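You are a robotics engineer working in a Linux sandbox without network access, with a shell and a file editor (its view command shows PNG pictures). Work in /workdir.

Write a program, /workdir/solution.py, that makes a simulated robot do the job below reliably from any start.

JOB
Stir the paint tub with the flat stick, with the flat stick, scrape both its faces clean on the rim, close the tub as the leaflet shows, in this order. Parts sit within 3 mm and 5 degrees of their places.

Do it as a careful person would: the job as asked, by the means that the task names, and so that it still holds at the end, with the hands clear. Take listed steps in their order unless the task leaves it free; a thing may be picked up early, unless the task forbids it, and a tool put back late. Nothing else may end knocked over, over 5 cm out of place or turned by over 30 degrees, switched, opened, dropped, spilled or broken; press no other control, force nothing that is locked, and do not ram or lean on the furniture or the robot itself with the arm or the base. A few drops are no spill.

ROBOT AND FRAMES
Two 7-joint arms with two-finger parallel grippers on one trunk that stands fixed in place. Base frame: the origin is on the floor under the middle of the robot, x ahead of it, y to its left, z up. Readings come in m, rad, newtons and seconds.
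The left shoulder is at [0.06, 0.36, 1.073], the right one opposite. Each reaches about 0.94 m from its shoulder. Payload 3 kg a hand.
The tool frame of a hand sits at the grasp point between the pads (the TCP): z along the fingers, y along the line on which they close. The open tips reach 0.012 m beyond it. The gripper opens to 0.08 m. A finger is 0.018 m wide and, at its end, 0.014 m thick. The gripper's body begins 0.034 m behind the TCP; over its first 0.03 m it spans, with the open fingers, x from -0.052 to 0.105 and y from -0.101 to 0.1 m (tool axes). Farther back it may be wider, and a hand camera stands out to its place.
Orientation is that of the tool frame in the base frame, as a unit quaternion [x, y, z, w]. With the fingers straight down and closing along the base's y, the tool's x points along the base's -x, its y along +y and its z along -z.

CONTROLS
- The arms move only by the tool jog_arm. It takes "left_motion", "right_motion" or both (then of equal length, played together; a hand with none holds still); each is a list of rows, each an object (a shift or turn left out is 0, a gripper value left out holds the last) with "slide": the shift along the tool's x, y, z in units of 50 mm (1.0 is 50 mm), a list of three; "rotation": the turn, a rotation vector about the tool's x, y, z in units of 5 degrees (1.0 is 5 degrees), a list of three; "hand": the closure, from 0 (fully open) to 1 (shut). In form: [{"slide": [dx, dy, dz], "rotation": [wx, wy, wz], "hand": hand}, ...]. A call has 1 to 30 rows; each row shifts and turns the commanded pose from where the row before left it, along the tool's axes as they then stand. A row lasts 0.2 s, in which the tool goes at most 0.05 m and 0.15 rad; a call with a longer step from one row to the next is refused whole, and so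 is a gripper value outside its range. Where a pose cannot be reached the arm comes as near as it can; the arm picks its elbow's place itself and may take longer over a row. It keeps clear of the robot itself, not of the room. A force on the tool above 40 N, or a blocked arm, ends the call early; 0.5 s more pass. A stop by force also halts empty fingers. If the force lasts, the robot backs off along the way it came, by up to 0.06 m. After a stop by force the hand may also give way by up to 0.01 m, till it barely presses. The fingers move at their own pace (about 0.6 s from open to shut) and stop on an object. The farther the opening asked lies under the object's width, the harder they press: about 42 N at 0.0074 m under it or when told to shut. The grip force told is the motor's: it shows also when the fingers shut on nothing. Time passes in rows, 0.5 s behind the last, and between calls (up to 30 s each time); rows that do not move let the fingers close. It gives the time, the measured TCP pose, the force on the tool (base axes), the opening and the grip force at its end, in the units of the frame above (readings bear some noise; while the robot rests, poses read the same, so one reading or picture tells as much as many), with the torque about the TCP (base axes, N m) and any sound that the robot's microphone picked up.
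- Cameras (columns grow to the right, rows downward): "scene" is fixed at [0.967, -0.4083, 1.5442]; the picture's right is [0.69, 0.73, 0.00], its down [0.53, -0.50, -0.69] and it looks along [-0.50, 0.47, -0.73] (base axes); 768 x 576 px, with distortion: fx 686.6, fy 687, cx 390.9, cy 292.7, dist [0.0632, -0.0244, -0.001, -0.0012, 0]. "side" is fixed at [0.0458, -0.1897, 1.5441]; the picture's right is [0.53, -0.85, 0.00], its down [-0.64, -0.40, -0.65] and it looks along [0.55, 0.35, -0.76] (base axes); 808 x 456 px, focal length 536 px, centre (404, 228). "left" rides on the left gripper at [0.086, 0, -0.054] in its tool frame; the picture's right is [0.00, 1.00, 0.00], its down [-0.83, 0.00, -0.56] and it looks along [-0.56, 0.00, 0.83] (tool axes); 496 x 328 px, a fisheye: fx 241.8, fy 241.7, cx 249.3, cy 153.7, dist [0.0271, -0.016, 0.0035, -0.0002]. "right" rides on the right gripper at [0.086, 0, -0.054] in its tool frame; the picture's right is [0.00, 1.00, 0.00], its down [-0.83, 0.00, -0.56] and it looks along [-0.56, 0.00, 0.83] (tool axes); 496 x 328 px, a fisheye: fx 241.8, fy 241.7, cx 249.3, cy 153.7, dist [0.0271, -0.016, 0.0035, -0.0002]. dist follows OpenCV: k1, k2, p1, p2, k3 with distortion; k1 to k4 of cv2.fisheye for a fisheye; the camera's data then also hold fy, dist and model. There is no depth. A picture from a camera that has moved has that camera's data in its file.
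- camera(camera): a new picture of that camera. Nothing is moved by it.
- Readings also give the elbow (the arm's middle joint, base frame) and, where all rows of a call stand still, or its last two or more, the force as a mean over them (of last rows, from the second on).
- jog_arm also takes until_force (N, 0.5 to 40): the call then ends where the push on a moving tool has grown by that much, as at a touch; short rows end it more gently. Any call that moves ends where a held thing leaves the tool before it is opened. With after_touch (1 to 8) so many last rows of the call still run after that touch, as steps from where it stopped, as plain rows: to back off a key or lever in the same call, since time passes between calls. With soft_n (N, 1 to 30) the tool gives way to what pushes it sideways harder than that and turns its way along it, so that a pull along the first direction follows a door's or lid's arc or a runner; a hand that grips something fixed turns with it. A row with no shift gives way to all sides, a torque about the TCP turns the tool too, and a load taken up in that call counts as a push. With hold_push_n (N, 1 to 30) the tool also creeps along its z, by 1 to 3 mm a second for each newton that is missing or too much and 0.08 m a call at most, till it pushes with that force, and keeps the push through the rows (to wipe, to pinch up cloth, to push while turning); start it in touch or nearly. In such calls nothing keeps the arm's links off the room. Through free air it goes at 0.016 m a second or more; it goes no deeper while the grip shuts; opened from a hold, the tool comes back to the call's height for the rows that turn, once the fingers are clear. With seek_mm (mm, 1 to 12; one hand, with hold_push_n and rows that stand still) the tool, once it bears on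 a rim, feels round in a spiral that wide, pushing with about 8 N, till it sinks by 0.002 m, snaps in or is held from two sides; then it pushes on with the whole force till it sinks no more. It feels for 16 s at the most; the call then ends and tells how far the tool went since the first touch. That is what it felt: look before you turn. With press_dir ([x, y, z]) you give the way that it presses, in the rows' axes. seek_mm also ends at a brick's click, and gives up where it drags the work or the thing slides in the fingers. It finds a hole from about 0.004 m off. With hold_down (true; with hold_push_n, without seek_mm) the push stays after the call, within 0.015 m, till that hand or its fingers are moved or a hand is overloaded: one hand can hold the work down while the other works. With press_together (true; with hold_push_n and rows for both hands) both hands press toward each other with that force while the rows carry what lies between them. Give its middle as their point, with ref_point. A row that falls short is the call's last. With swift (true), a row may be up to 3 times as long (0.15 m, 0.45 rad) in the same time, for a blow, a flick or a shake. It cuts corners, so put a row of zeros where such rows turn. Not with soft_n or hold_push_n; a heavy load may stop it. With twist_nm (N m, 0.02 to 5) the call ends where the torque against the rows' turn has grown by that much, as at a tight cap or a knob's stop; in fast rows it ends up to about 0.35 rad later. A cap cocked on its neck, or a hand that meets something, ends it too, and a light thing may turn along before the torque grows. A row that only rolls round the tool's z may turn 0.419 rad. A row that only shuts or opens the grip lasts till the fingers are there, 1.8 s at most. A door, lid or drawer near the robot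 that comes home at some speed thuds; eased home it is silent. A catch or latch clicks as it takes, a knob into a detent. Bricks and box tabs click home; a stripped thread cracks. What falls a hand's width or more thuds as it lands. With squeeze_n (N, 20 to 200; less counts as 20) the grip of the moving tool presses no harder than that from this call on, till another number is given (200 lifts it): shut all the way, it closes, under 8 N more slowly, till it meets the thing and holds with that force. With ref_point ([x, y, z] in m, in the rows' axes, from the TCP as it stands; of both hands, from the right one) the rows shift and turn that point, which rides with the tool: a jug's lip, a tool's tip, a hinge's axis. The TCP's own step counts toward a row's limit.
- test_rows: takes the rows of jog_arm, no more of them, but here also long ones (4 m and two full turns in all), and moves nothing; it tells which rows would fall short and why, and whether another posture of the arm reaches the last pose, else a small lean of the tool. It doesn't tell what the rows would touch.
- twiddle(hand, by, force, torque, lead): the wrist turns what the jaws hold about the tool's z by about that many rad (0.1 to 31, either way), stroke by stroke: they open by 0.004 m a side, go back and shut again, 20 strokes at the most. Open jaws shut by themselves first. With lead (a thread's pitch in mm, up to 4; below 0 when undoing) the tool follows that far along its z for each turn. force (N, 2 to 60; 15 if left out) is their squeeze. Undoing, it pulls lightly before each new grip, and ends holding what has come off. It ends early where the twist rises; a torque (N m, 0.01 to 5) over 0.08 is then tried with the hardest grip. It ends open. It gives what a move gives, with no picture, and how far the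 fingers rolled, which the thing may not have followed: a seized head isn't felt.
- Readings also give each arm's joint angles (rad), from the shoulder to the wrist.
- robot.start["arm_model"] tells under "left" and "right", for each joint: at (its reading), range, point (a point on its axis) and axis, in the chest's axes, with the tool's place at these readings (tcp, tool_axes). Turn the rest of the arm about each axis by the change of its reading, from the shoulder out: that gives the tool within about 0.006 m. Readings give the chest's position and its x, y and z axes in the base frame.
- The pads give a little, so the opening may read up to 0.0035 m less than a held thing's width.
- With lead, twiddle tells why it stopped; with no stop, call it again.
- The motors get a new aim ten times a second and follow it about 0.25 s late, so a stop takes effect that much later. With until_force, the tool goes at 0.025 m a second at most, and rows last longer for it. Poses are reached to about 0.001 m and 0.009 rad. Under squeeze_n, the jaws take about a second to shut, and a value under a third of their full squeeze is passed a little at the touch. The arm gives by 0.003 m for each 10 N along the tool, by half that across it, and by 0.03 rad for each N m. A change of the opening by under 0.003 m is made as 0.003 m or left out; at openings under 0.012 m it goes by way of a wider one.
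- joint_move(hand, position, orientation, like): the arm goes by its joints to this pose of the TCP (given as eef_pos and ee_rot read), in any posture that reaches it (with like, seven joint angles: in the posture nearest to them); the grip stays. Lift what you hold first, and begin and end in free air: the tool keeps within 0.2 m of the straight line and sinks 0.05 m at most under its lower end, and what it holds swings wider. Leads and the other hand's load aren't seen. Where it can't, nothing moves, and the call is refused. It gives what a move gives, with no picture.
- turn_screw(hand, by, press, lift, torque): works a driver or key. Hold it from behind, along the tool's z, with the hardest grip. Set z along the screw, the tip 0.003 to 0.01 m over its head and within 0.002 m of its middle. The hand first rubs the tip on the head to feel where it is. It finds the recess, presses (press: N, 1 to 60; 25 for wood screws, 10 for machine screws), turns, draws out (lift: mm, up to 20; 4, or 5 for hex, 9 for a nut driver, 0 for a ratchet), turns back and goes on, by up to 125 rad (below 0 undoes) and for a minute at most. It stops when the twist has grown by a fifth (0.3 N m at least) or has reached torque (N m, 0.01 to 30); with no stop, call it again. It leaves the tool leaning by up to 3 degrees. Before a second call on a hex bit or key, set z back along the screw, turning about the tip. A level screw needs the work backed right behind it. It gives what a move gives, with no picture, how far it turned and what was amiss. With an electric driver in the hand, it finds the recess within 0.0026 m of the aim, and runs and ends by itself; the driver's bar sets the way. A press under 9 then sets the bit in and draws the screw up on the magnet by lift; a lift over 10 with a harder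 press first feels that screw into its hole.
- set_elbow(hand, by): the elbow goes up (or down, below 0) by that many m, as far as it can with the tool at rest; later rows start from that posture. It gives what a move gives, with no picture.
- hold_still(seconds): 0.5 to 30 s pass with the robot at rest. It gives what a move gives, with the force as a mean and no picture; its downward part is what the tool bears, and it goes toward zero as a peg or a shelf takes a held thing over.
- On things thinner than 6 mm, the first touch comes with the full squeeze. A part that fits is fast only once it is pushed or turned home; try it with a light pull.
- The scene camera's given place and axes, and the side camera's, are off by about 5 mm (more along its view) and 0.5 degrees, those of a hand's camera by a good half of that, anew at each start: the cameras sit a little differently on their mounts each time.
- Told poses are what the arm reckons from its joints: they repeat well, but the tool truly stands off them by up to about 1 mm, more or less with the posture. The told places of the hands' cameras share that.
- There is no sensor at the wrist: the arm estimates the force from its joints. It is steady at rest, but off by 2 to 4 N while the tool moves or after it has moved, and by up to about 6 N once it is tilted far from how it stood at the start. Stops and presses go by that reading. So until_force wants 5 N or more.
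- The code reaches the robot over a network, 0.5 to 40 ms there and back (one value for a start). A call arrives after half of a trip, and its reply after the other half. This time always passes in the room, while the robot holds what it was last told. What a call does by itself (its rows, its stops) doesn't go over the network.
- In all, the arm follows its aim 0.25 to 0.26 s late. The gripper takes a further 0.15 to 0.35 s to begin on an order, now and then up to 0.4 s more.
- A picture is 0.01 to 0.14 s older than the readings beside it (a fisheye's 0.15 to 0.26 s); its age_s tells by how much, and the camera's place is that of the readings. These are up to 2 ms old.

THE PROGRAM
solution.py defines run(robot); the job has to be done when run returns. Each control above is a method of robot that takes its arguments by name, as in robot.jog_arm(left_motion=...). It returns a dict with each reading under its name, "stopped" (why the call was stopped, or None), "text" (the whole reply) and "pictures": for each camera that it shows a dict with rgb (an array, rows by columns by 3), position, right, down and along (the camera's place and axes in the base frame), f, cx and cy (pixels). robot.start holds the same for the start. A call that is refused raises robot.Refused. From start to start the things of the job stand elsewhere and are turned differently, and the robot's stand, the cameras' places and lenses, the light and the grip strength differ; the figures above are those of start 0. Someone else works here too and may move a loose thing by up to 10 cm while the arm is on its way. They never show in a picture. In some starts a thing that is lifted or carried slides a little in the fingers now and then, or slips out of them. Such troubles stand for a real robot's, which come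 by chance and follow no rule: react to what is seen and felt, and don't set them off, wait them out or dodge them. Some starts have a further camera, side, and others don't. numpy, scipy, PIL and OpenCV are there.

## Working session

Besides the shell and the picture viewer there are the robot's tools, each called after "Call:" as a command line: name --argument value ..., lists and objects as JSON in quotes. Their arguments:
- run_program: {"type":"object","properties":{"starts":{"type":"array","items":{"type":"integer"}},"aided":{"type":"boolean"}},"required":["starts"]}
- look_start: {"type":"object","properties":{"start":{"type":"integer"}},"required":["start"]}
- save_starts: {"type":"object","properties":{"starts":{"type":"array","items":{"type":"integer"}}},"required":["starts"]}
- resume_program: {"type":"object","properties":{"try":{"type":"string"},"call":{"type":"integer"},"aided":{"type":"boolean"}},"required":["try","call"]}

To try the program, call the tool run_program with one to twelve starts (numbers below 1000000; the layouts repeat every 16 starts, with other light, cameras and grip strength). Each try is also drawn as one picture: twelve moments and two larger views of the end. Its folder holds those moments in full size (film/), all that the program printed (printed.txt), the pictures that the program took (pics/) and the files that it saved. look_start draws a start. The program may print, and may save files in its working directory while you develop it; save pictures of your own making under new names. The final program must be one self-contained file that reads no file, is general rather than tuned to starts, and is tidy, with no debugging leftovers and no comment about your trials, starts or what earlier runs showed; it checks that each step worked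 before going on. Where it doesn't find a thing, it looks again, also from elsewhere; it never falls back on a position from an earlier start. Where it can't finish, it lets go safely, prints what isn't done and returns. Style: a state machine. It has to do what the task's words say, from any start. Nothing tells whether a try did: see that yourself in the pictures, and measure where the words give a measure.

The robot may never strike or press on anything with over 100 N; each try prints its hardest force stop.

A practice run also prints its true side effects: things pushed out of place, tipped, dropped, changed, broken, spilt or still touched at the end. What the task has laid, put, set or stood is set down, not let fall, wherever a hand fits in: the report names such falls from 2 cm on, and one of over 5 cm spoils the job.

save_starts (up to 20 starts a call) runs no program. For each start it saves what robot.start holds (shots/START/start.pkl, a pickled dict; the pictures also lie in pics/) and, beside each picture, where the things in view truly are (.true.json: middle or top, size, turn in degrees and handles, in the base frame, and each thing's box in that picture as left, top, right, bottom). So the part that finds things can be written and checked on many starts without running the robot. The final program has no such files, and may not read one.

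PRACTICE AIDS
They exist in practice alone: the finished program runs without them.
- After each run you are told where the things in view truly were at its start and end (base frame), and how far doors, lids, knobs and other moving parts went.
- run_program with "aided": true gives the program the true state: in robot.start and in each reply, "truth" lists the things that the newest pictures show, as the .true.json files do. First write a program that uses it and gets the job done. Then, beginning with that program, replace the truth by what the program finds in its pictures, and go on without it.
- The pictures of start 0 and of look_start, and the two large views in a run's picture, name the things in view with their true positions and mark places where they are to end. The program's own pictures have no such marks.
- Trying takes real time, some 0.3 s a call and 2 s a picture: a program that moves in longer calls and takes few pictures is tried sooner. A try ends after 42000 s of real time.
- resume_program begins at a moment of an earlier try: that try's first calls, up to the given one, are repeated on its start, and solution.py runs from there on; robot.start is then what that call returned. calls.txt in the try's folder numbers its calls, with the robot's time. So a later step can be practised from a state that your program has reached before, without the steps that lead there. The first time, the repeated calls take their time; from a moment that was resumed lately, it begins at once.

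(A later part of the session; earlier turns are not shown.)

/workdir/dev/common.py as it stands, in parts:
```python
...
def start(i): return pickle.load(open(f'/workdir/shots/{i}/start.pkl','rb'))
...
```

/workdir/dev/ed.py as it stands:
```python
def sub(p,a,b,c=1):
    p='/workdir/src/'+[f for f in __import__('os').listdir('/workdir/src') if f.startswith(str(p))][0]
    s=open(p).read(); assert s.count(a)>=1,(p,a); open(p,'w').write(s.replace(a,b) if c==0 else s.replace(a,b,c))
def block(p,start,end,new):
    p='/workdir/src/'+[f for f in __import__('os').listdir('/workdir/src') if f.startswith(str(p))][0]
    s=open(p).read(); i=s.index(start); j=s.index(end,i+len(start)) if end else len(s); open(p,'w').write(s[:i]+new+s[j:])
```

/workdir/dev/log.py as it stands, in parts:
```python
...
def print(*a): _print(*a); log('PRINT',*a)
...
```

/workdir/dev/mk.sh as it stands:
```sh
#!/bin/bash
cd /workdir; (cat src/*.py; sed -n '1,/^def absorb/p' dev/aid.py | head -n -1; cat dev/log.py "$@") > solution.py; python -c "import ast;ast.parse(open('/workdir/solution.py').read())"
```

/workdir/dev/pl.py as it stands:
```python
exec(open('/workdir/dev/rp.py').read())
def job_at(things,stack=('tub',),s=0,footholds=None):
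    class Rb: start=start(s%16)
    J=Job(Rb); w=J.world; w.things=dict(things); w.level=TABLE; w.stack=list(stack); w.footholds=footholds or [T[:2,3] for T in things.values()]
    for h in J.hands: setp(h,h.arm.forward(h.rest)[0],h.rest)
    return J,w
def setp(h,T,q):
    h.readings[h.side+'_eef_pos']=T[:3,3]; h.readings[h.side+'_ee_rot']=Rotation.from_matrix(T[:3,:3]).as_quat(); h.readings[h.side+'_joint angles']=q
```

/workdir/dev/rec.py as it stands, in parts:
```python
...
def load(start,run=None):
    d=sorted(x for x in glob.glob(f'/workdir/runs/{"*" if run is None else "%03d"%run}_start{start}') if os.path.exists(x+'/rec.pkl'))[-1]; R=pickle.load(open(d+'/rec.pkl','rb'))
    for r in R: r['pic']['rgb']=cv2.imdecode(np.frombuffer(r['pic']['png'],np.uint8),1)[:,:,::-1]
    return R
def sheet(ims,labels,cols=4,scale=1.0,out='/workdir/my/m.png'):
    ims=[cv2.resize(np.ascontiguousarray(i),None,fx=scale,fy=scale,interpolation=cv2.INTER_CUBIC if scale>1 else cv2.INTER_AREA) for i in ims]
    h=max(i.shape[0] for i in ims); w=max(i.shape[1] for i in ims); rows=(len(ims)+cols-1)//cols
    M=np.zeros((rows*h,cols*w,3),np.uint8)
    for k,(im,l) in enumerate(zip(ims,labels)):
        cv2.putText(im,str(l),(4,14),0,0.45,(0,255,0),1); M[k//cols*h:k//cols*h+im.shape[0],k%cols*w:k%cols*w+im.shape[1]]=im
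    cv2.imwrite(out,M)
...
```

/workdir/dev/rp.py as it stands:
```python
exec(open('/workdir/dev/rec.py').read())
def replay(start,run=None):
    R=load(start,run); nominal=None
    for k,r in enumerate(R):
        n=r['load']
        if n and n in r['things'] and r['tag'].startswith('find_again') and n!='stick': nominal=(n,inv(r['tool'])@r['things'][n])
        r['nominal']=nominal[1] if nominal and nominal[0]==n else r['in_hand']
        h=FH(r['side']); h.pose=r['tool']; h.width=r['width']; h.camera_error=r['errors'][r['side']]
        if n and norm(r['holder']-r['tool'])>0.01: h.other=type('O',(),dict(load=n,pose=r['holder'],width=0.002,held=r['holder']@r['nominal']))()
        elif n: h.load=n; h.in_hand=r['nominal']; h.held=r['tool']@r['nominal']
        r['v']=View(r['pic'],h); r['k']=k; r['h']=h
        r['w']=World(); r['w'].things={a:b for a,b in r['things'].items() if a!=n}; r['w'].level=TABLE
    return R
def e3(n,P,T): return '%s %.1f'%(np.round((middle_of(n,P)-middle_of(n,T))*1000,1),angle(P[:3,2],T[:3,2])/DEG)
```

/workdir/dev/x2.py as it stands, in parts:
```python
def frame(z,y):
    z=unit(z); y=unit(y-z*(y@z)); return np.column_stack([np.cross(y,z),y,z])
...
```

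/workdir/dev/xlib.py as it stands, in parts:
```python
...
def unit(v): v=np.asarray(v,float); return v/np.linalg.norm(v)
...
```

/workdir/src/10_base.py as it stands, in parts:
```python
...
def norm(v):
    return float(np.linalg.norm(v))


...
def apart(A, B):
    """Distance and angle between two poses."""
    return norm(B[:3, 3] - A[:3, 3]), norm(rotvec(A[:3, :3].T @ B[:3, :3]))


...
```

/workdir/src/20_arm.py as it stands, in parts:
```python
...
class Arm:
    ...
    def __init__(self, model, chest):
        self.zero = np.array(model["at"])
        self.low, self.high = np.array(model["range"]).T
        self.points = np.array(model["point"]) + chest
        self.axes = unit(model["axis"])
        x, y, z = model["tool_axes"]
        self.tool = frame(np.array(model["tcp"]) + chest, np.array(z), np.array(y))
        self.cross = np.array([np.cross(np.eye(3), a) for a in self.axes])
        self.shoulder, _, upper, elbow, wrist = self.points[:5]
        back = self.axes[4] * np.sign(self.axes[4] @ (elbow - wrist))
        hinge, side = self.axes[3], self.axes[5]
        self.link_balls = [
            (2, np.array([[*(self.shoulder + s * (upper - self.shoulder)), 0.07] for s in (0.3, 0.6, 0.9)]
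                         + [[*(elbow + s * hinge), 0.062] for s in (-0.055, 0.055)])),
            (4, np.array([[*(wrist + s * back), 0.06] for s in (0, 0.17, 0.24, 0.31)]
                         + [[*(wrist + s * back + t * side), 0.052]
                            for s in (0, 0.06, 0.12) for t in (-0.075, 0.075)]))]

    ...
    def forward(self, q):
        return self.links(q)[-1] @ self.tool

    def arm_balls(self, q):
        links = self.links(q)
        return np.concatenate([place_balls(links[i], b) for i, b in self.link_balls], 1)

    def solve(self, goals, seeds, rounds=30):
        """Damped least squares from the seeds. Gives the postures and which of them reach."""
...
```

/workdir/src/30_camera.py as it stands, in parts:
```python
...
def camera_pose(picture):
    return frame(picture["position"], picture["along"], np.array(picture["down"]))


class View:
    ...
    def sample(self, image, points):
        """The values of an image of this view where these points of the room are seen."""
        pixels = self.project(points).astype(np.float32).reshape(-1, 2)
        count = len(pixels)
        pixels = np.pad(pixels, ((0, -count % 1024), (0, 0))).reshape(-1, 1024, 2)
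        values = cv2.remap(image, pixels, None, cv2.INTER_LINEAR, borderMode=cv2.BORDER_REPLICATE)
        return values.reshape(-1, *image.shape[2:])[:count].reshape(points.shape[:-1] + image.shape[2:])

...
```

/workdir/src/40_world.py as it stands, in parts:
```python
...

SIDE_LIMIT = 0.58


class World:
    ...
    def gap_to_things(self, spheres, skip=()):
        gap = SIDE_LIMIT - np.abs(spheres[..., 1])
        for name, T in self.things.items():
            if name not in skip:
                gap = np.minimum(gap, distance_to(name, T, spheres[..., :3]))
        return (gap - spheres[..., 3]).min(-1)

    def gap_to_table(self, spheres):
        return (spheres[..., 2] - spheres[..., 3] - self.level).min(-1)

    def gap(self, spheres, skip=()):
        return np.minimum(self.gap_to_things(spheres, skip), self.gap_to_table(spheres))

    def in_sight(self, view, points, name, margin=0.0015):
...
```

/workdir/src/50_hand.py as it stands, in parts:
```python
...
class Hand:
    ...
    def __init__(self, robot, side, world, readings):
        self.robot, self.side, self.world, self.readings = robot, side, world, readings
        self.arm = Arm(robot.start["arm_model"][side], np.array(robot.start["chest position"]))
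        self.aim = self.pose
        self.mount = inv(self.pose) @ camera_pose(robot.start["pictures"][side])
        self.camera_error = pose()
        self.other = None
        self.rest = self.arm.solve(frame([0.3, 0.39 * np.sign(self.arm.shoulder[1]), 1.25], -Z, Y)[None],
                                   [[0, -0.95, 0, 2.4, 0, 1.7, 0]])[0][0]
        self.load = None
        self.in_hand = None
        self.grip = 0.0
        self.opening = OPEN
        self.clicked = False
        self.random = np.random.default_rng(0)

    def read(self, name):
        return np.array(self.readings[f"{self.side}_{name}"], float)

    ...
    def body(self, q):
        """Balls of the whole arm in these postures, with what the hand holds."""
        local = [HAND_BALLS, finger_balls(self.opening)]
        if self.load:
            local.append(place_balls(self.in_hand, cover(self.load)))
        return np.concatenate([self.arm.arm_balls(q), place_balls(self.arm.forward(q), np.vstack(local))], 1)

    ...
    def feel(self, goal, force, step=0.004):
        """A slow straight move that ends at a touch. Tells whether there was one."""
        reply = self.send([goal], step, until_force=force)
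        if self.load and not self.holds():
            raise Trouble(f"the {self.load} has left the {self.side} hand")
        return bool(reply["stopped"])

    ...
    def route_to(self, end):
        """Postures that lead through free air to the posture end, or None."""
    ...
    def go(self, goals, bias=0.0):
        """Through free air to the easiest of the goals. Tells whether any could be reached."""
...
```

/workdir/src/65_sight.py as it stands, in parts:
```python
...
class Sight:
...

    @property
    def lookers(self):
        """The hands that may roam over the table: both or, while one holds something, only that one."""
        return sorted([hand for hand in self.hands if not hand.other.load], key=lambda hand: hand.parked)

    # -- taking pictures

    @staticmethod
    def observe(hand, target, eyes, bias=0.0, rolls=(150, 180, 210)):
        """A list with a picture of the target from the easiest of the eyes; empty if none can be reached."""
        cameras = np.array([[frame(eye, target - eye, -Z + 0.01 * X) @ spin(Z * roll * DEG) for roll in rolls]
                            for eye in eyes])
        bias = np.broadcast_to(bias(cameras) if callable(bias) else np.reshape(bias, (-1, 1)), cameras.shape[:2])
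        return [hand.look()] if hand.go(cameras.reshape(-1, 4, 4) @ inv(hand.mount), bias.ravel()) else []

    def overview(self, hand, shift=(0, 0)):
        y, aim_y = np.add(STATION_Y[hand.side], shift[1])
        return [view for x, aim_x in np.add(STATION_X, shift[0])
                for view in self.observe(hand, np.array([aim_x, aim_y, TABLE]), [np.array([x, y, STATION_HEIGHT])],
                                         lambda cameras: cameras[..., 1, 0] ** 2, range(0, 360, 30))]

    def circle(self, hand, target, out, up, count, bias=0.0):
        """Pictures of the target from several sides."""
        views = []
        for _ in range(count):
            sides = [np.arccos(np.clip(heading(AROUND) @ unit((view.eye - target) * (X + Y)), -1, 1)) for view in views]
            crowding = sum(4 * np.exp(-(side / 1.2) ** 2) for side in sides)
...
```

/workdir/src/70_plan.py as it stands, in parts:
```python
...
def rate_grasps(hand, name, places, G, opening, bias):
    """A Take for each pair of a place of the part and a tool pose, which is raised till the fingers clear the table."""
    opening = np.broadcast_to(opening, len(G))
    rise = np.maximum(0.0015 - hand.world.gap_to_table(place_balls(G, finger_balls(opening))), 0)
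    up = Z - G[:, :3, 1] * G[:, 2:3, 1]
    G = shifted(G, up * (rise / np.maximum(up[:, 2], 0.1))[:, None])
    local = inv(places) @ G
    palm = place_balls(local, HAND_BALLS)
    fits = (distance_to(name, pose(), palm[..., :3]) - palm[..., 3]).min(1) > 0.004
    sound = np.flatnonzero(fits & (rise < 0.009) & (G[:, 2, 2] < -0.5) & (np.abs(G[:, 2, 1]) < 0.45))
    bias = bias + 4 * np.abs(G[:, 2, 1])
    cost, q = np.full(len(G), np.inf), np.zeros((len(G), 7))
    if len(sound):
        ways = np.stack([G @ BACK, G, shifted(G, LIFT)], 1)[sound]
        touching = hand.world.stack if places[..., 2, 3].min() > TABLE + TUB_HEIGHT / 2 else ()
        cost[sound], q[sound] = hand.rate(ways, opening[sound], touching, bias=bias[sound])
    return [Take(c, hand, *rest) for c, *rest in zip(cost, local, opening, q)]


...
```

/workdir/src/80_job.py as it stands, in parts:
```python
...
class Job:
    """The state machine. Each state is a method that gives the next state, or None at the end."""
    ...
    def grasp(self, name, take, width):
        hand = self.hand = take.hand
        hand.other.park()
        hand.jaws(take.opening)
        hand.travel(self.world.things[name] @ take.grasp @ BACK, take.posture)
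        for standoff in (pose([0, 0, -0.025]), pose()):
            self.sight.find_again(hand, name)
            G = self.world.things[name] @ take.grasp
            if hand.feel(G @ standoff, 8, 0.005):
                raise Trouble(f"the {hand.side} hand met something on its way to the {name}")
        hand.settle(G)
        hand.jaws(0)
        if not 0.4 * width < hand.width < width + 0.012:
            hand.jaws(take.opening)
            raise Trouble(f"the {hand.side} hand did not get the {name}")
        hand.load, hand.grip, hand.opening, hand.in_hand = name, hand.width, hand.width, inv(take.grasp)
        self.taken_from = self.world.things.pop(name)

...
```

```bash
cd /workdir; grep -B8 -A3 "leant" runs/027_start70/log.txt | cut -c1-220; python - <<'E'
exec(open('/workdir/dev/pl.py').read())
S=start(79)
for k in S:
    if k.startswith(('left','right','chest')): print(k,S[k])
for k,p in S['pictures'].items(): print(k,p['position'])
class Rb: start=S
J=Job(Rb); L=J.hands[0]; r=L.route_to(L.rest); print(r); print(L.arm.forward(r)[:,:3,3])
for s in range(16): S=start(s); print(s,S['chest position'],S['left_eef_pos'],S['right_eef_pos'],S['pictures'].get('side',{}).get('position'))
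E
python - <<'E'
import cv2,numpy as np
a=cv2.imread('/workdir/shots/79/pics/000_scene.png'); b=cv2.imread('/workdir/runs/028_start79/film/00_0s.png'); print(a.shape,b.shape)
b=cv2.resize(b,(int(b.shape[1]*576/b.shape[0]),576)); cv2.imwrite('/workdir/my/m.png',np.hstack([a,b]))
E
```

```text
> survey ['stir the paint'] t 0.0 real 0
      l t 8.0 [0.3911 0.2714 1.1881] F [-1.8 -1.1 -1.1] w 0.0799  ['the left forearm leant on something, up to 57 N']
      fit #0-5 tub 0.56 [0.6107 0.0177 0.746 ] err [ 0.7 -0.3  0. ] 0.0deg
      fit #0-5 leaflet 0.57 [0.5665 0.2175 0.74  ] err [-0.1  5.   0. ] 0.0deg
      fit #0-5 stick 0.65 [0.7867 0.0421 0.7503] err [-0.2  0.4 -1.7] 0.4deg
left_eef_pos [0.5481, 0.323, 1.1381]
left_ee_rot [0.002, 1.0, 0.001, 0.0]
left_force [0.0, 0.0, 0.0]
left_moment [0.0, 0.0, 0.0]
left_width 0.0799
left_grasp_force 0.0
left_joint angles [-0.007, -0.218, 0.075, 2.138, 0.016, 1.222, 0.059]
left_elbow [0.0721, 0.354, 1.3991]
right_eef_pos [0.5354, -0.1455, 1.1425]
right_ee_rot [0.0, 1.0, 0.0, 0.001]
right_force [0.0, 0.0, 0.0]
right_moment [0.0, 0.0, 0.0]
right_width 0.0799
right_grasp_force 0.0
right_joint angles [0.318, -0.122, 0.101, 2.025, 0.014, 1.237, 0.414]
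right_elbow [0.0981, -0.3389, 1.3969]
chest position [0.0001, 0.0, 1.0731]
chest axes [[1.0, -0.0002, 0.0], [0.0002, 1.0, 0.0], [0.0, 0.0, 1.0]]
scene [ 1.1589 -0.3201  1.8643]
right [ 0.4485 -0.1459  1.1963]
left [0.4633 0.3231 1.1919]
side [0.9699 0.3199 1.5834]
[[-0.007  -0.218   0.075   2.138   0.016   1.222   0.059 ]
 [-0.0161 -0.9731 -0.0562  2.3953 -0.0469  1.7186 -0.0548]]
[[0.5481 0.324  1.1382]
 [0.3    0.39   1.25  ]]
0 [0.0, -0.0, 1.073] [0.4972, 0.2825, 1.1007] [0.4827, -0.2064, 1.0654] [ 0.0458 -0.1897  1.5441]
1 [0.0, 0.0001, 1.0729] [0.529, 0.2706, 1.0885] [0.5533, -0.2015, 1.1557] [ 1.618  -0.8094  1.8539]
2 [-0.0001, 0.0, 1.0731] [0.5006, 0.2724, 1.1166] [0.5813, -0.2108, 1.1146] [ 1.6975 -0.4502  2.0449]
3 [-0.0, -0.0, 1.0729] [0.5366, 0.2767, 1.1417] [0.6219, -0.2366, 1.1214] [-0.1459 -0.2752  1.9248]
4 [-0.0001, 0.0, 1.073] [0.4904, 0.2255, 1.0658] [0.5057, -0.1649, 1.1393] [-0.0605 -0.2146  1.3536]
5 [0.0, -0.0001, 1.073] [0.597, 0.2927, 1.1465] [0.4619, -0.2518, 1.0924] [ 0.1111 -0.504   1.3764]
6 [-0.0001, 0.0, 1.0729] [0.56, 0.2411, 1.0566] [0.6262, -0.3034, 1.0889] [ 1.841  -0.5728  1.7706]
7 [-0.0001, 0.0, 1.0727] [0.4459, 0.3701, 1.0666] [0.5658, -0.1387, 1.0979] [-0.0115 -0.2066  1.4199]
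8 [0.0001, 0.0001, 1.0729] [0.4761, 0.3337, 1.0667] [0.5284, -0.089, 1.1123] [ 1.7528 -0.4165  1.9468]
9 [0.0001, -0.0002, 1.073] [0.4961, 0.2735, 1.0933] [0.5707, -0.1733, 1.1319] [ 0.115  -0.1015  1.5808]
10 [0.0, 0.0002, 1.0729] [0.556, 0.2423, 1.1264] [0.6136, -0.139, 1.1011] [ 0.1161 -0.1784  1.6091]
11 [-0.0001, -0.0001, 1.073] [0.5416, 0.2816, 1.0665] [0.5327, -0.182, 1.098] [ 0.0123 -0.1921  1.473 ]
12 [-0.0001, 0.0001, 1.0731] [0.4896, 0.2761, 1.0859] [0.5786, -0.1284, 1.1359] [1.0257 0.4161 1.4329]
13 [-0.0001, -0.0, 1.073] [0.4752, 0.2722, 1.1626] [0.6546, -0.1593, 1.0852] [ 0.1443 -0.2482  1.6162]
14 [-0.0, 0.0001, 1.0731] [0.5769, 0.1875, 1.114] [0.5163, -0.2254, 1.0572] [ 1.7508 -0.658   1.8296]
15 [-0.0001, 0.0001, 1.0729] [0.6263, 0.295, 1.1073] [0.6067, -0.2721, 1.159] [ 1.16   -0.1896  1.4826]
(576, 768, 3) (400, 640, 3)
```

View /workdir/my/m.png

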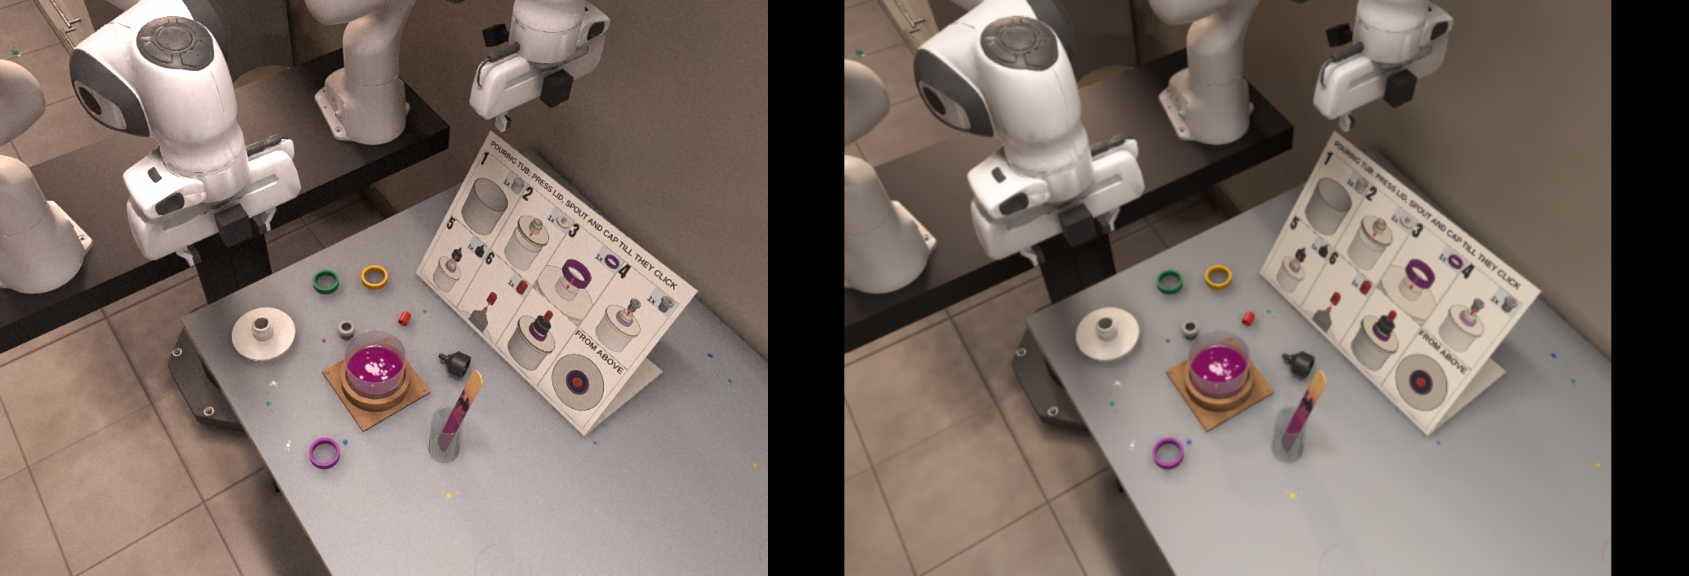

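```bash
cd /workdir; python - <<'E'
exec(open('/workdir/dev/pl.py').read())
ims=[]
for s in (6,14):
    S=start(s); p=S['pictures']['side']; im=np.ascontiguousarray(np.array(p['rgb'])[:,:,::-1])
    class Rb: start=S
    J=Job(Rb); L=J.hands[0]
    C=camera_pose(p)
    for b in L.arm.arm_balls(L.rest)[0]:
        c=(b[:3]-C[:3,3])@C[:3,:3]; u=c[:2]/c[2]*p['f']+[p['cx'],p['cy']]; cv2.circle(im,(int(u[0]),int(u[1])),int(b[3]/c[2]*p['f']),(0,255,0),1)
    ims.append(im)
print(np.round(L.arm.arm_balls(L.rest)[0],2))
sheet(ims,[6,14],2)
E
```

```text
[[-0.02  0.36  1.13  0.07]
 [-0.1   0.36  1.18  0.07]
 [-0.18  0.36  1.23  0.07]
 [-0.15  0.31  1.32  0.06]
 [-0.16  0.42  1.32  0.06]
 [ 0.21  0.39  1.46  0.06]
 [ 0.04  0.38  1.43  0.06]
 [-0.02  0.37  1.42  0.06]
 [-0.09  0.37  1.41  0.06]
 [ 0.22  0.31  1.46  0.05]
 [ 0.21  0.46  1.46  0.05]
 [ 0.16  0.31  1.45  0.05]
 [ 0.15  0.46  1.45  0.05]
 [ 0.1   0.3   1.44  0.05]
 [ 0.09  0.45  1.44  0.05]]
```

View /workdir/my/m.png

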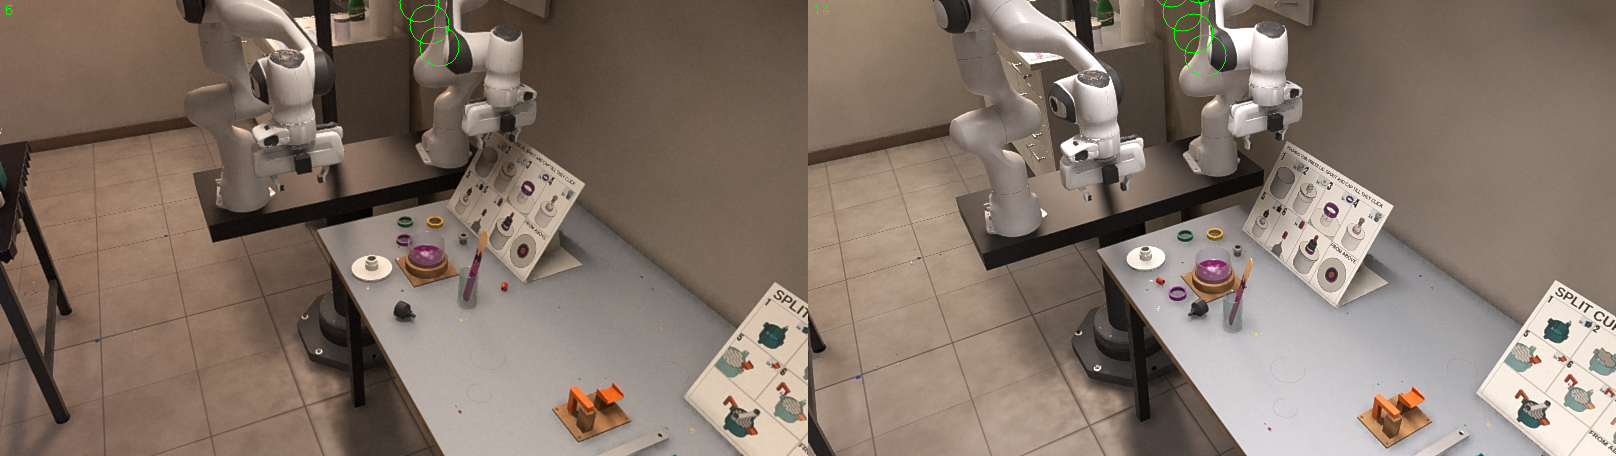

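```bash
cd /workdir; cat > /tmp/r5.py <<'E'
exec(open('/workdir/dev/pl.py').read())
LAY=pickle.load(open('/workdir/dev/layouts.pkl','rb')); ims=[]; lab=[]
def proj(p,P):
    C=camera_pose(p); c=(P-C[:3,3])@C[:3,:3]; return c[...,:2]/c[...,2:]*p['f']+[p['cx'],p['cy']],c[...,2]
for s in range(16):
    S=start(s); off=(LAY[s]['tub'][:3,3]-[0.61,0.018,0])*(X+Y)
    for k in ('side','scene'):
        p=S['pictures'].get(k)
        if not p: continue
        u,d=proj(p,np.array([-0.2,0.55,1.2])+off); im=np.ascontiguousarray(np.array(p['rgb'])[:,:,::-1])
        if d>0 and 0<u[0]<im.shape[1] and -30<u[1]<im.shape[0]:
            x0=int(np.clip(u[0]-110,0,im.shape[1]-220)); y0=int(np.clip(u[1]-80,0,im.shape[0]-160)); ims.append(im[y0:y0+160,x0:x0+220]); lab.append(f'{s} {k} {x0} {y0}'); print(s,k,np.round(p['position']-off,2),x0,y0)
sheet(ims,lab,4,2.0)
E
python /tmp/r5.py
```

```text
1 side [ 1.72 -0.81  1.85] 278 0
2 side [ 1.65 -0.5   2.04] 337 0
6 side [ 1.84 -0.57  1.77] 355 0
8 side [ 1.7  -0.52  1.95] 318 0
14 side [ 1.75 -0.66  1.83] 308 0
```

View /workdir/my/m.png

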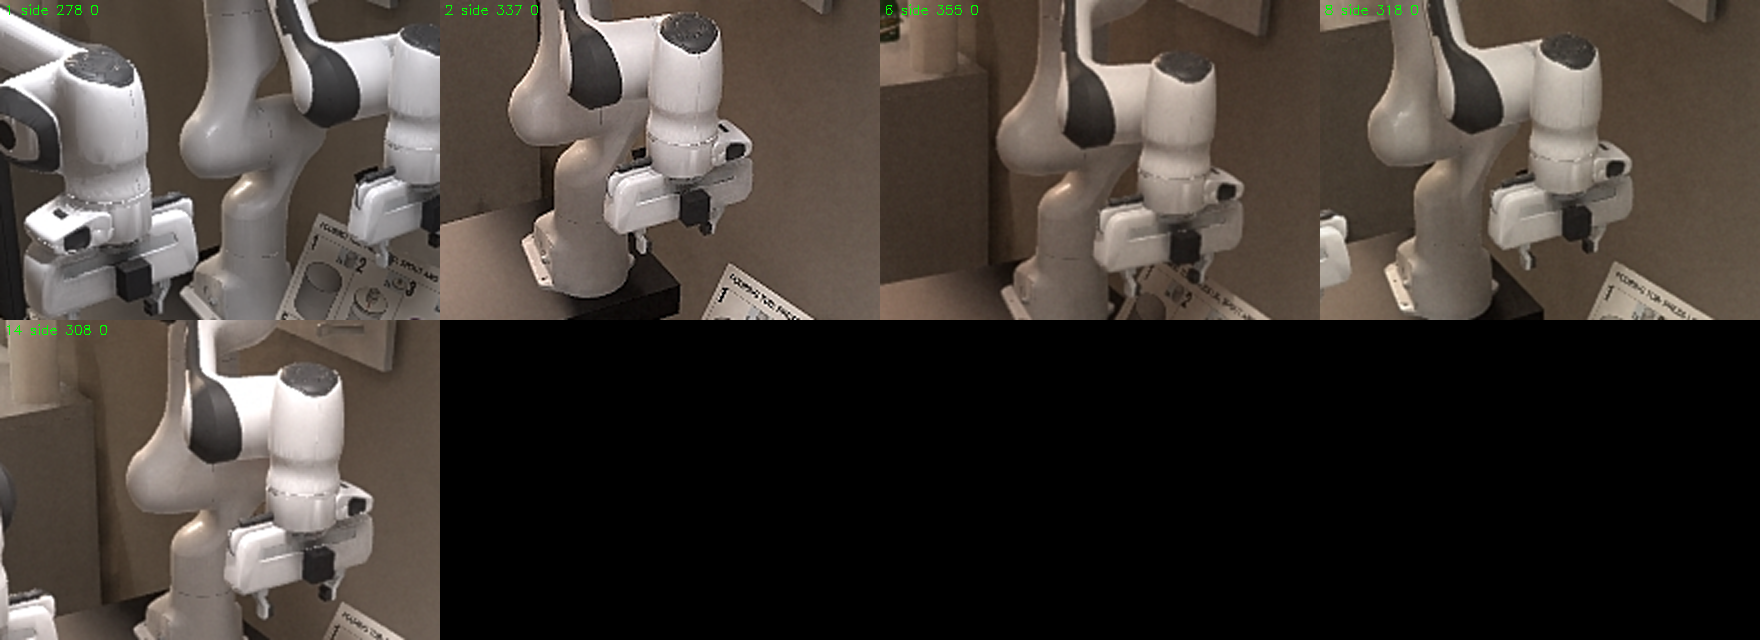

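```bash
cd /workdir; cat > dev/wall.py <<'E'
def _cal(self):
    _JOB[:]=[self]; L,R=self.hands
    L.go(frame([0.72,0.36,1.12],-Z,Y)[None])
    L.park=lambda:None
    for eye,t in (([0.32,0.0,1.3],[-0.2,0.6,1.35]),([0.36,0.1,1.5],[-0.2,0.6,1.35]),([0.3,-0.2,1.5],[-0.2,0.6,1.35]),([0.4,0.2,1.25],[-0.2,0.6,1.35]),([0.5,-0.3,1.5],[-0.3,-0.6,1.2])):
        print(len(self.sight.observe(R,np.array(t),[np.array(eye)],0.0,range(0,360,30))))
Job.run=_cal
E
dev/mk.sh dev/wall.py
```

```text
(no output)
```

Call:
run_program --starts '[79]' --aided true

```text
start 79: the program ran to its end; ended at 30 s after 22 calls; force stops 0; side effects: none; picture: runs/030_start79/film.png
truly, at the start (base frame, m): flat stick middle [0.773, 0.061, 0.849], turned -100.0 degrees; paint tub middle [0.61, 0.018, 0.786], turned 0.0 degrees; purple ring middle [0.676, -0.119, 0.746], turned -98.0 degrees; sieve middle [0.504, 0.026, 0.755], turned -6.0 degrees; tub lid middle [0.425, -0.095, 0.76], turned -127.0 degrees; spout middle [0.656, 0.142, 0.76], turned -153.0 degrees; spout cap middle [0.532, 0.128, 0.748], turned 121.0 degrees; leaflet middle [0.656, 0.319, 0.873], turned 5.0 degrees
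truly, at the end (base frame, m): flat stick middle [0.773, 0.061, 0.849], turned -100.0 degrees; paint tub middle [0.61, 0.018, 0.786], turned 0.0 degrees; purple ring middle [0.676, -0.119, 0.746], turned -98.0 degrees; sieve middle [0.504, 0.026, 0.755], turned -6.0 degrees; tub lid middle [0.425, -0.095, 0.76], turned -127.0 degrees; spout middle [0.656, 0.142, 0.76], turned -153.0 degrees; spout cap middle [0.532, 0.128, 0.748], turned 121.0 degrees; leaflet middle [0.656, 0.319, 0.873], turned 5.0 degrees
1
1
1
1
1
```

```bash
cd /workdir; python - <<'E'
exec(open('/workdir/dev/pl.py').read())
R=replay(79,30); ims=[]
for r in R[:4]:
    v=r['v']; C=frame(v.eye,np.array([-0.2,0.6,1.35])-v.eye,-Z); u,w=np.meshgrid(np.arange(-300,300),np.arange(-220,220))
    P=np.stack([u/500,w/500,np.ones(u.shape)],-1)@C[:3,:3].T+v.eye; im=v.sample(v.rgb,P); ims.append((255*(im/np.percentile(im,99)).clip(0,1)**0.8).astype(np.uint8)[:,:,::-1]); print(v.eye)
sheet(ims,range(4),2)
E
```

```text
[ 0.3194 -0.0001  1.2991]
[0.3599 0.1001 1.4999]
[ 0.2994 -0.1999  1.5002]
[0.3997 0.1997 1.2495]
```

View /workdir/my/m.png

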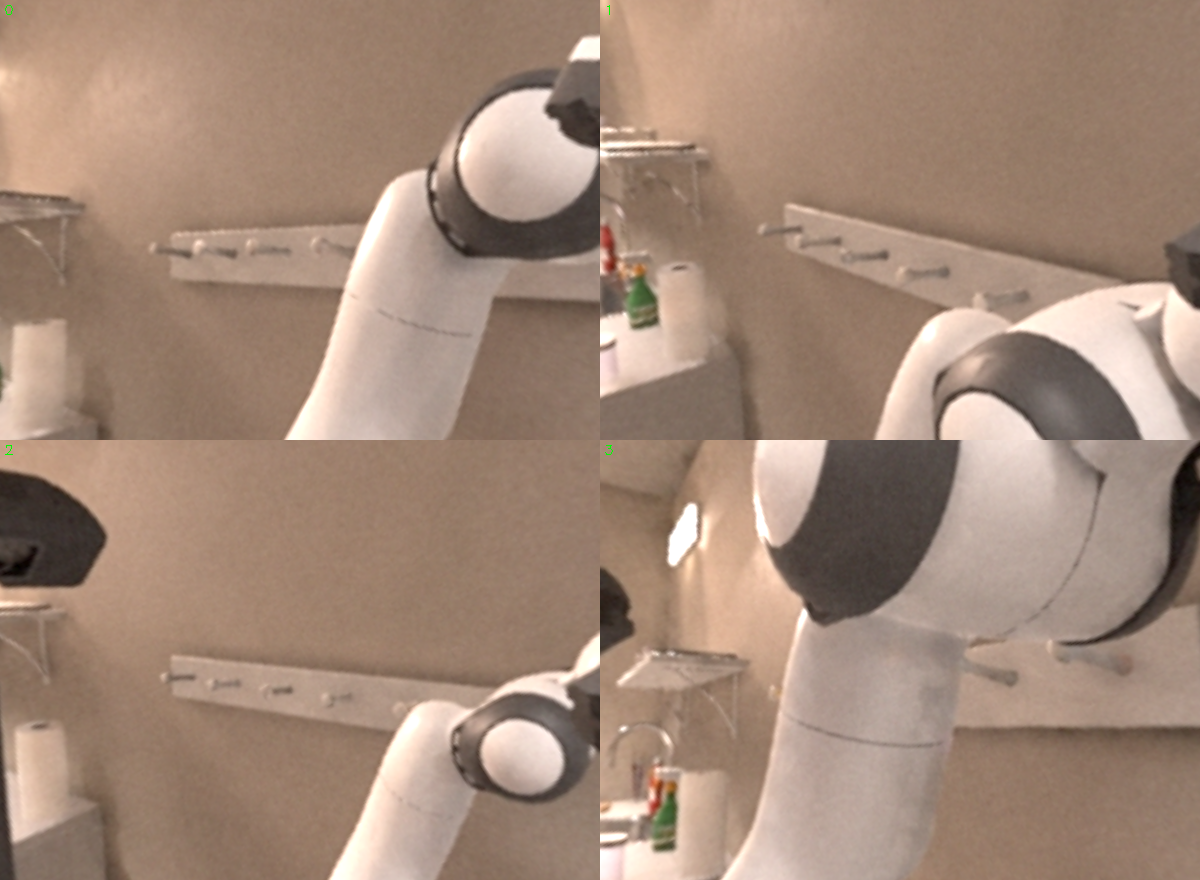

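```bash
cd /workdir; python - <<'E'
exec(open('/workdir/dev/pl.py').read())
R=replay(79,30)
def tri(obs):
    A=np.zeros((3,3)); b=np.zeros(3)
    for k,(u,w) in obs.items():
        e=R[k]['v'].eye; C=frame(e,np.array([-0.2,0.6,1.35])-e,-Z); d=unit(C[:3,:3]@[(u-300)/500,(w-220)/500,1]); M=np.eye(3)-np.outer(d,d); A+=M; b+=M@e
    return np.linalg.solve(A,b)
print('p3',tri({0:(252,247),1:(246,256),2:(267,251)})); print('p4',tri({0:(317,245),1:(303,274),2:(328,260)})); print('p5',tri({1:(380,299),2:(400,269)})); print('corner',tri({0:(172,232),1:(186,205),2:(172,217)}))
print('base4',tri({1:(344,271),2:(349,257)}))
for s,(u,w) in ((14,(308+391/2,51/2)),(6,(355+383/2,36/2))):
    p=start(s)['pictures']['side']; C=camera_pose(p); d=C[:3,:3]@[(u-p['cx'])/p['f'],(w-p['cy'])/p['f'],1]
    for y in (0.58,0.6): print(s,C[:3,3]+d*(y-C[1,3])/d[1])
S=start(79)
class Rb: start=S
J=Job(Rb); L=J.hands[0]; setp(L,L.arm.forward(L.rest)[0],L.rest); setp(J.hands[1],J.hands[1].arm.forward(J.hands[1].rest)[0],J.hands[1].rest)
def tr(goal,q,route=None):
    print(route)
    for s in np.linspace(0,1,11):
        x=route[0]*(1-s)+route[1]*s; b=L.arm.arm_balls(x)[0]; i=(b[:,1]+b[:,3]).argmax(); print(L.arm.forward(x)[0,:3,3],i,b[i,:3]+b[i,3]*Y)
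    raise SystemExit
L.travel=tr; J.sight.overview(L)
E
```

```text
p3 [-0.211   0.506   1.3068]
p4 [-0.0868  0.5039  1.3082]
p5 [0.0379 0.5032 1.31  ]
corner [-0.5186  0.5801  1.3356]
base4 [-0.0837  0.5762  1.2986]
14 [0.2442 0.58   1.2597]
14 [0.2198 0.6    1.2505]
6 [0.2504 0.58   1.2616]
6 [0.2228 0.6    1.2527]
[[-0.0161 -0.9731 -0.0562  2.3953 -0.0469  1.7186 -0.0548]
 [ 0.9752 -0.1853 -0.0772  2.2215 -0.4438  1.47   -0.5664]]
[0.3  0.39 1.25] 10 [0.208  0.5121 1.4571]
[0.3223 0.3742 1.2404] 14 [0.125  0.5008 1.4431]
[0.3433 0.3542 1.2294] 4 [-0.1021  0.5127  1.3472]
[0.3622 0.3302 1.217 ] 4 [-0.0711  0.5224  1.3601]
[0.3785 0.3023 1.2032] 4 [-0.0391  0.5265  1.3713]
[0.3913 0.271  1.188 ] 4 [-0.0071  0.525   1.3806]
[0.4003 0.2368 1.1713] 4 [0.0239 0.5179 1.388 ]
[0.4048 0.2003 1.1533] 4 [0.0531 0.5055 1.3935]
[0.4044 0.1622 1.1339] 2 [-0.008   0.497   1.3409]
[0.3989 0.1231 1.1132] 2 [0.0126 0.487  1.3476]
[0.388  0.084  1.0911] 2 [0.0307 0.4734 1.3526]
```

```bash
cd /workdir; cat > /tmp/e1.py <<'E'
exec(open('/workdir/dev/ed.py').read())
sub(20,'''                         + [[*(wrist + s * back + t * side), 0.052]
                            for s in (0, 0.06, 0.12) for t in (-0.075, 0.075)]))]''','''                         + [[*(wrist + s * back + t * side), 0.052]
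                            for s, t in ((0, 0.08), (0.06, 0.08), (0.12, 0.06))]))]''')
sub(40,'''SIDE_LIMIT = 0.58
''','''# The room is not looked at beyond the table, so the arms keep within SIDE_LIMIT, and out of the corner beside and
# behind each shoulder where things hang on a wall (x up to, |y| from, z from and to).
SIDE_LIMIT = 0.58
WALL_HOOKS = (0.3, 0.488, 1.25, 1.335)
''')
sub(40,'''        gap = SIDE_LIMIT - np.abs(spheres[..., 1])
''','''        gap = SIDE_LIMIT - np.abs(spheres[..., 1])
''')
sub(40,'''    def gap(self, spheres, skip=()):
        return np.minimum(self.gap_to_things(spheres, skip), self.gap_to_table(spheres))
''','''    @staticmethod
    def gap_to_hooks(spheres):
        x, y, z, radius = np.moveaxis(spheres, -1, 0)
        front, side, low, high = WALL_HOOKS
        outside = np.maximum([x - front, side - np.abs(y), low - z, z - high], 0)
        return (np.linalg.norm(outside, axis=0) - radius).min(-1)

    def gap(self, spheres, skip=()):
        """The least of all gaps. That to the hooks counts for more, as their corner holds a margin already."""
        return np.minimum.reduce([self.gap_to_things(spheres, skip), self.gap_to_table(spheres),
                                  4 * self.gap_to_hooks(spheres)])
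''')
sub(50,'''frame([0.3, 0.39 * np.sign(self.arm.shoulder[1]), 1.25], -Z, Y)[None],
                                   [[0, -0.95, 0, 2.4, 0, 1.7, 0]])''','''frame([0.4, 0.38 * np.sign(self.arm.shoulder[1]), 1.38], -Z, Y)[None],
                                   [[0, -0.4, 0, 1.7, 0, 1.8, 0]])''')
sub(80,'''            if hand.feel(G @ standoff, 8, 0.005):''','''            if hand.feel(G @ standoff, 8, 0.005) and apart(hand.pose, G)[0] > 0.003:''')
sub(70,"np.maximum(0.0015 - hand","np.maximum(0.002 - hand")
E
python /tmp/e1.py; python - <<'E'
exec(open('/workdir/dev/pl.py').read())
ims=[]
for s,k in ((14,'side'),(3,'side')):
    S=start(s); p=S['pictures'][k]; im=np.ascontiguousarray(np.array(p['rgb'])[:,:,::-1])
    class Rb: start=S
    J=Job(Rb); C=camera_pose(p)
    for L in J.hands:
      for b in L.body(L.joints)[0]:
        if b[3]<0.03: continue
        c=(b[:3]-C[:3,3])@C[:3,:3]; u=c[:2]/c[2]*p['f']+[p['cx'],p['cy']]; cv2.circle(im,(int(u[0]),int(u[1])),int(b[3]/c[2]*p['f']),(0,255,0),1)
    ims.append(im)
L=J.hands[0]; print(L.rest,L.arm.arm_balls(L.rest)[0,:5],J.world.gap_to_hooks(L.body(L.rest)))
for s in range(16):
    class Rb: start=start(s)
    J=Job(Rb); print([round(float(J.world.gap_to_hooks(h.body(h.joints))[0]),3) for h in J.hands],[len(h.route_to(h.rest)) for h in J.hands],end=' ')
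sheet(ims,[14,3],2)
E
```

```text
[-0.0118 -0.5223 -0.0282  1.7727 -0.0149  1.8909 -0.0409] [[ 0.0127  0.3594  1.1551  0.07  ]
 [-0.0346  0.3589  1.2372  0.07  ]
 [-0.0819  0.3583  1.3194  0.07  ]
 [-0.0242  0.3063  1.3887  0.062 ]
 [-0.0282  0.4162  1.3872  0.062 ]] [0.0267]
[0.039, 0.044] [2, 2] [0.043, 0.048] [2, 2] [0.042, 0.049] [2, 2] [0.042, 0.044] [2, 2] [0.045, 0.04] [2, 2] [0.039, 0.036] [2, 2] [0.047, 0.034] [2, 2] [-0.01, 0.058] [2, 2] [0.028, 0.051] [2, 2] [0.043, 0.054] [2, 2] [0.046, 0.064] [2, 2] [0.042, 0.049] [2, 2] [0.042, 0.06] [2, 2] [0.039, 0.062] [2, 2] [0.052, 0.047] [2, 2] [0.035, 0.041] [2, 2] 
```

View /workdir/my/m.png

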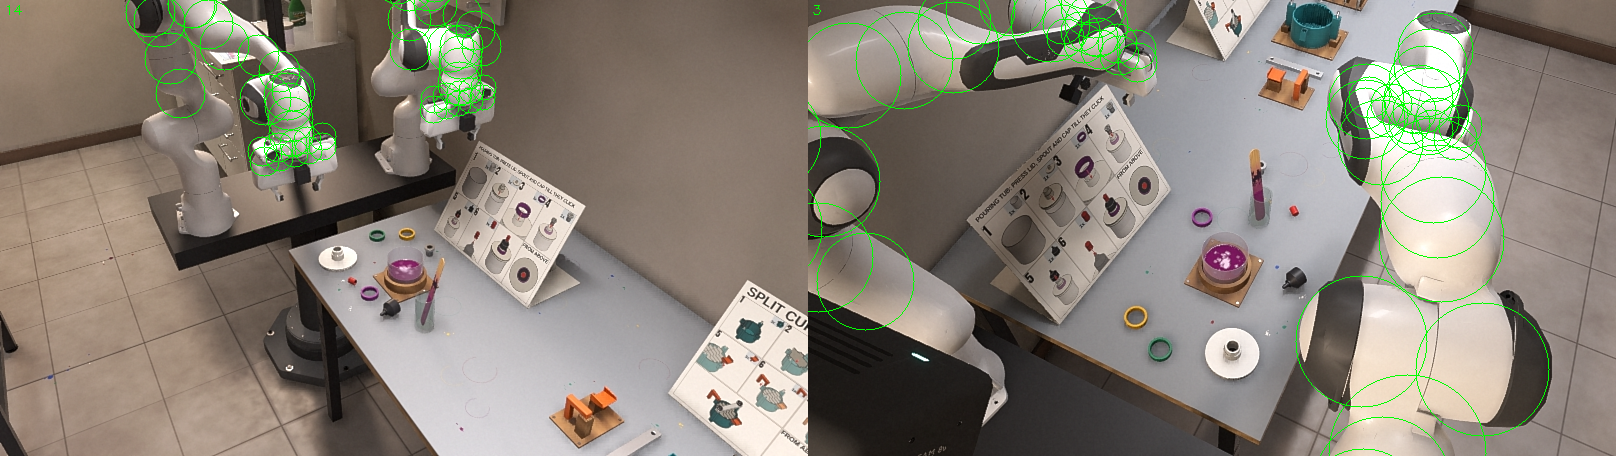

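```bash
cd /workdir; python - <<'E'
exec(open('/workdir/dev/pl.py').read())
ims=[]
for s,k in ((14,'side'),(1,'side'),(79,'scene'),(9,'side')):
    S=start(s); p=S['pictures'][k]; im=np.ascontiguousarray(np.array(p['rgb'])[:,:,::-1])
    class Rb: start=S
    J=Job(Rb); C=camera_pose(p)
    for L in J.hands:
      for i,b in enumerate(L.arm.arm_balls(L.joints)[0]):
        c=(b[:3]-C[:3,3])@C[:3,:3]; u=c[:2]/c[2]*p['f']+[p['cx'],p['cy']]; cv2.circle(im,(int(u[0]),int(u[1])),int(b[3]/c[2]*p['f']),(0,255,0) if i<9 else (0,0,255),1)
      print(s,L.side,L.arm.axes[5],L.arm.axes[3],L.joints)
    ims.append(im[:260])
sheet(ims,[14,1,79,9],2)
E
```

```text
14 left [0.3149 0.9491 0.0017] [0.3156 0.9489 0.0034] [ 0.232 -0.038  0.089  2.002  0.002  1.176  0.318]
14 right [-0.2627  0.9649  0.0002] [-0.2768  0.9607 -0.0232] [ 0.166 -0.199  0.117  2.33   0.028  1.009  0.265]
1 left [ 0.1691  0.9856 -0.0005] [0.1794 0.9836 0.0198] [ 0.093 -0.223  0.089  2.272  0.023  1.093  0.169]
1 right [-0.2978  0.9546 -0.0005] [-0.301   0.9536 -0.0113] [ 0.223 -0.136  0.084  2.005  0.01   1.272  0.302]
79 left [0.0621 0.9981 0.0009] [0.0677 0.9976 0.0164] [-0.007 -0.218  0.075  2.138  0.016  1.222  0.059]
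79 right [-0.4022  0.9155 -0.0001] [-0.4061  0.9137 -0.0125] [ 0.318 -0.122  0.101  2.025  0.014  1.237  0.414]
9 left [0.1603 0.9871 0.    ] [0.1789 0.9831 0.038 ] [ 0.07  -0.332  0.117  2.365  0.042  1.105  0.161]
9 right [-0.3399  0.9405  0.    ] [-0.3415  0.9399 -0.0045] [ 0.26  -0.051  0.089  1.97   0.005  1.222  0.347]
```

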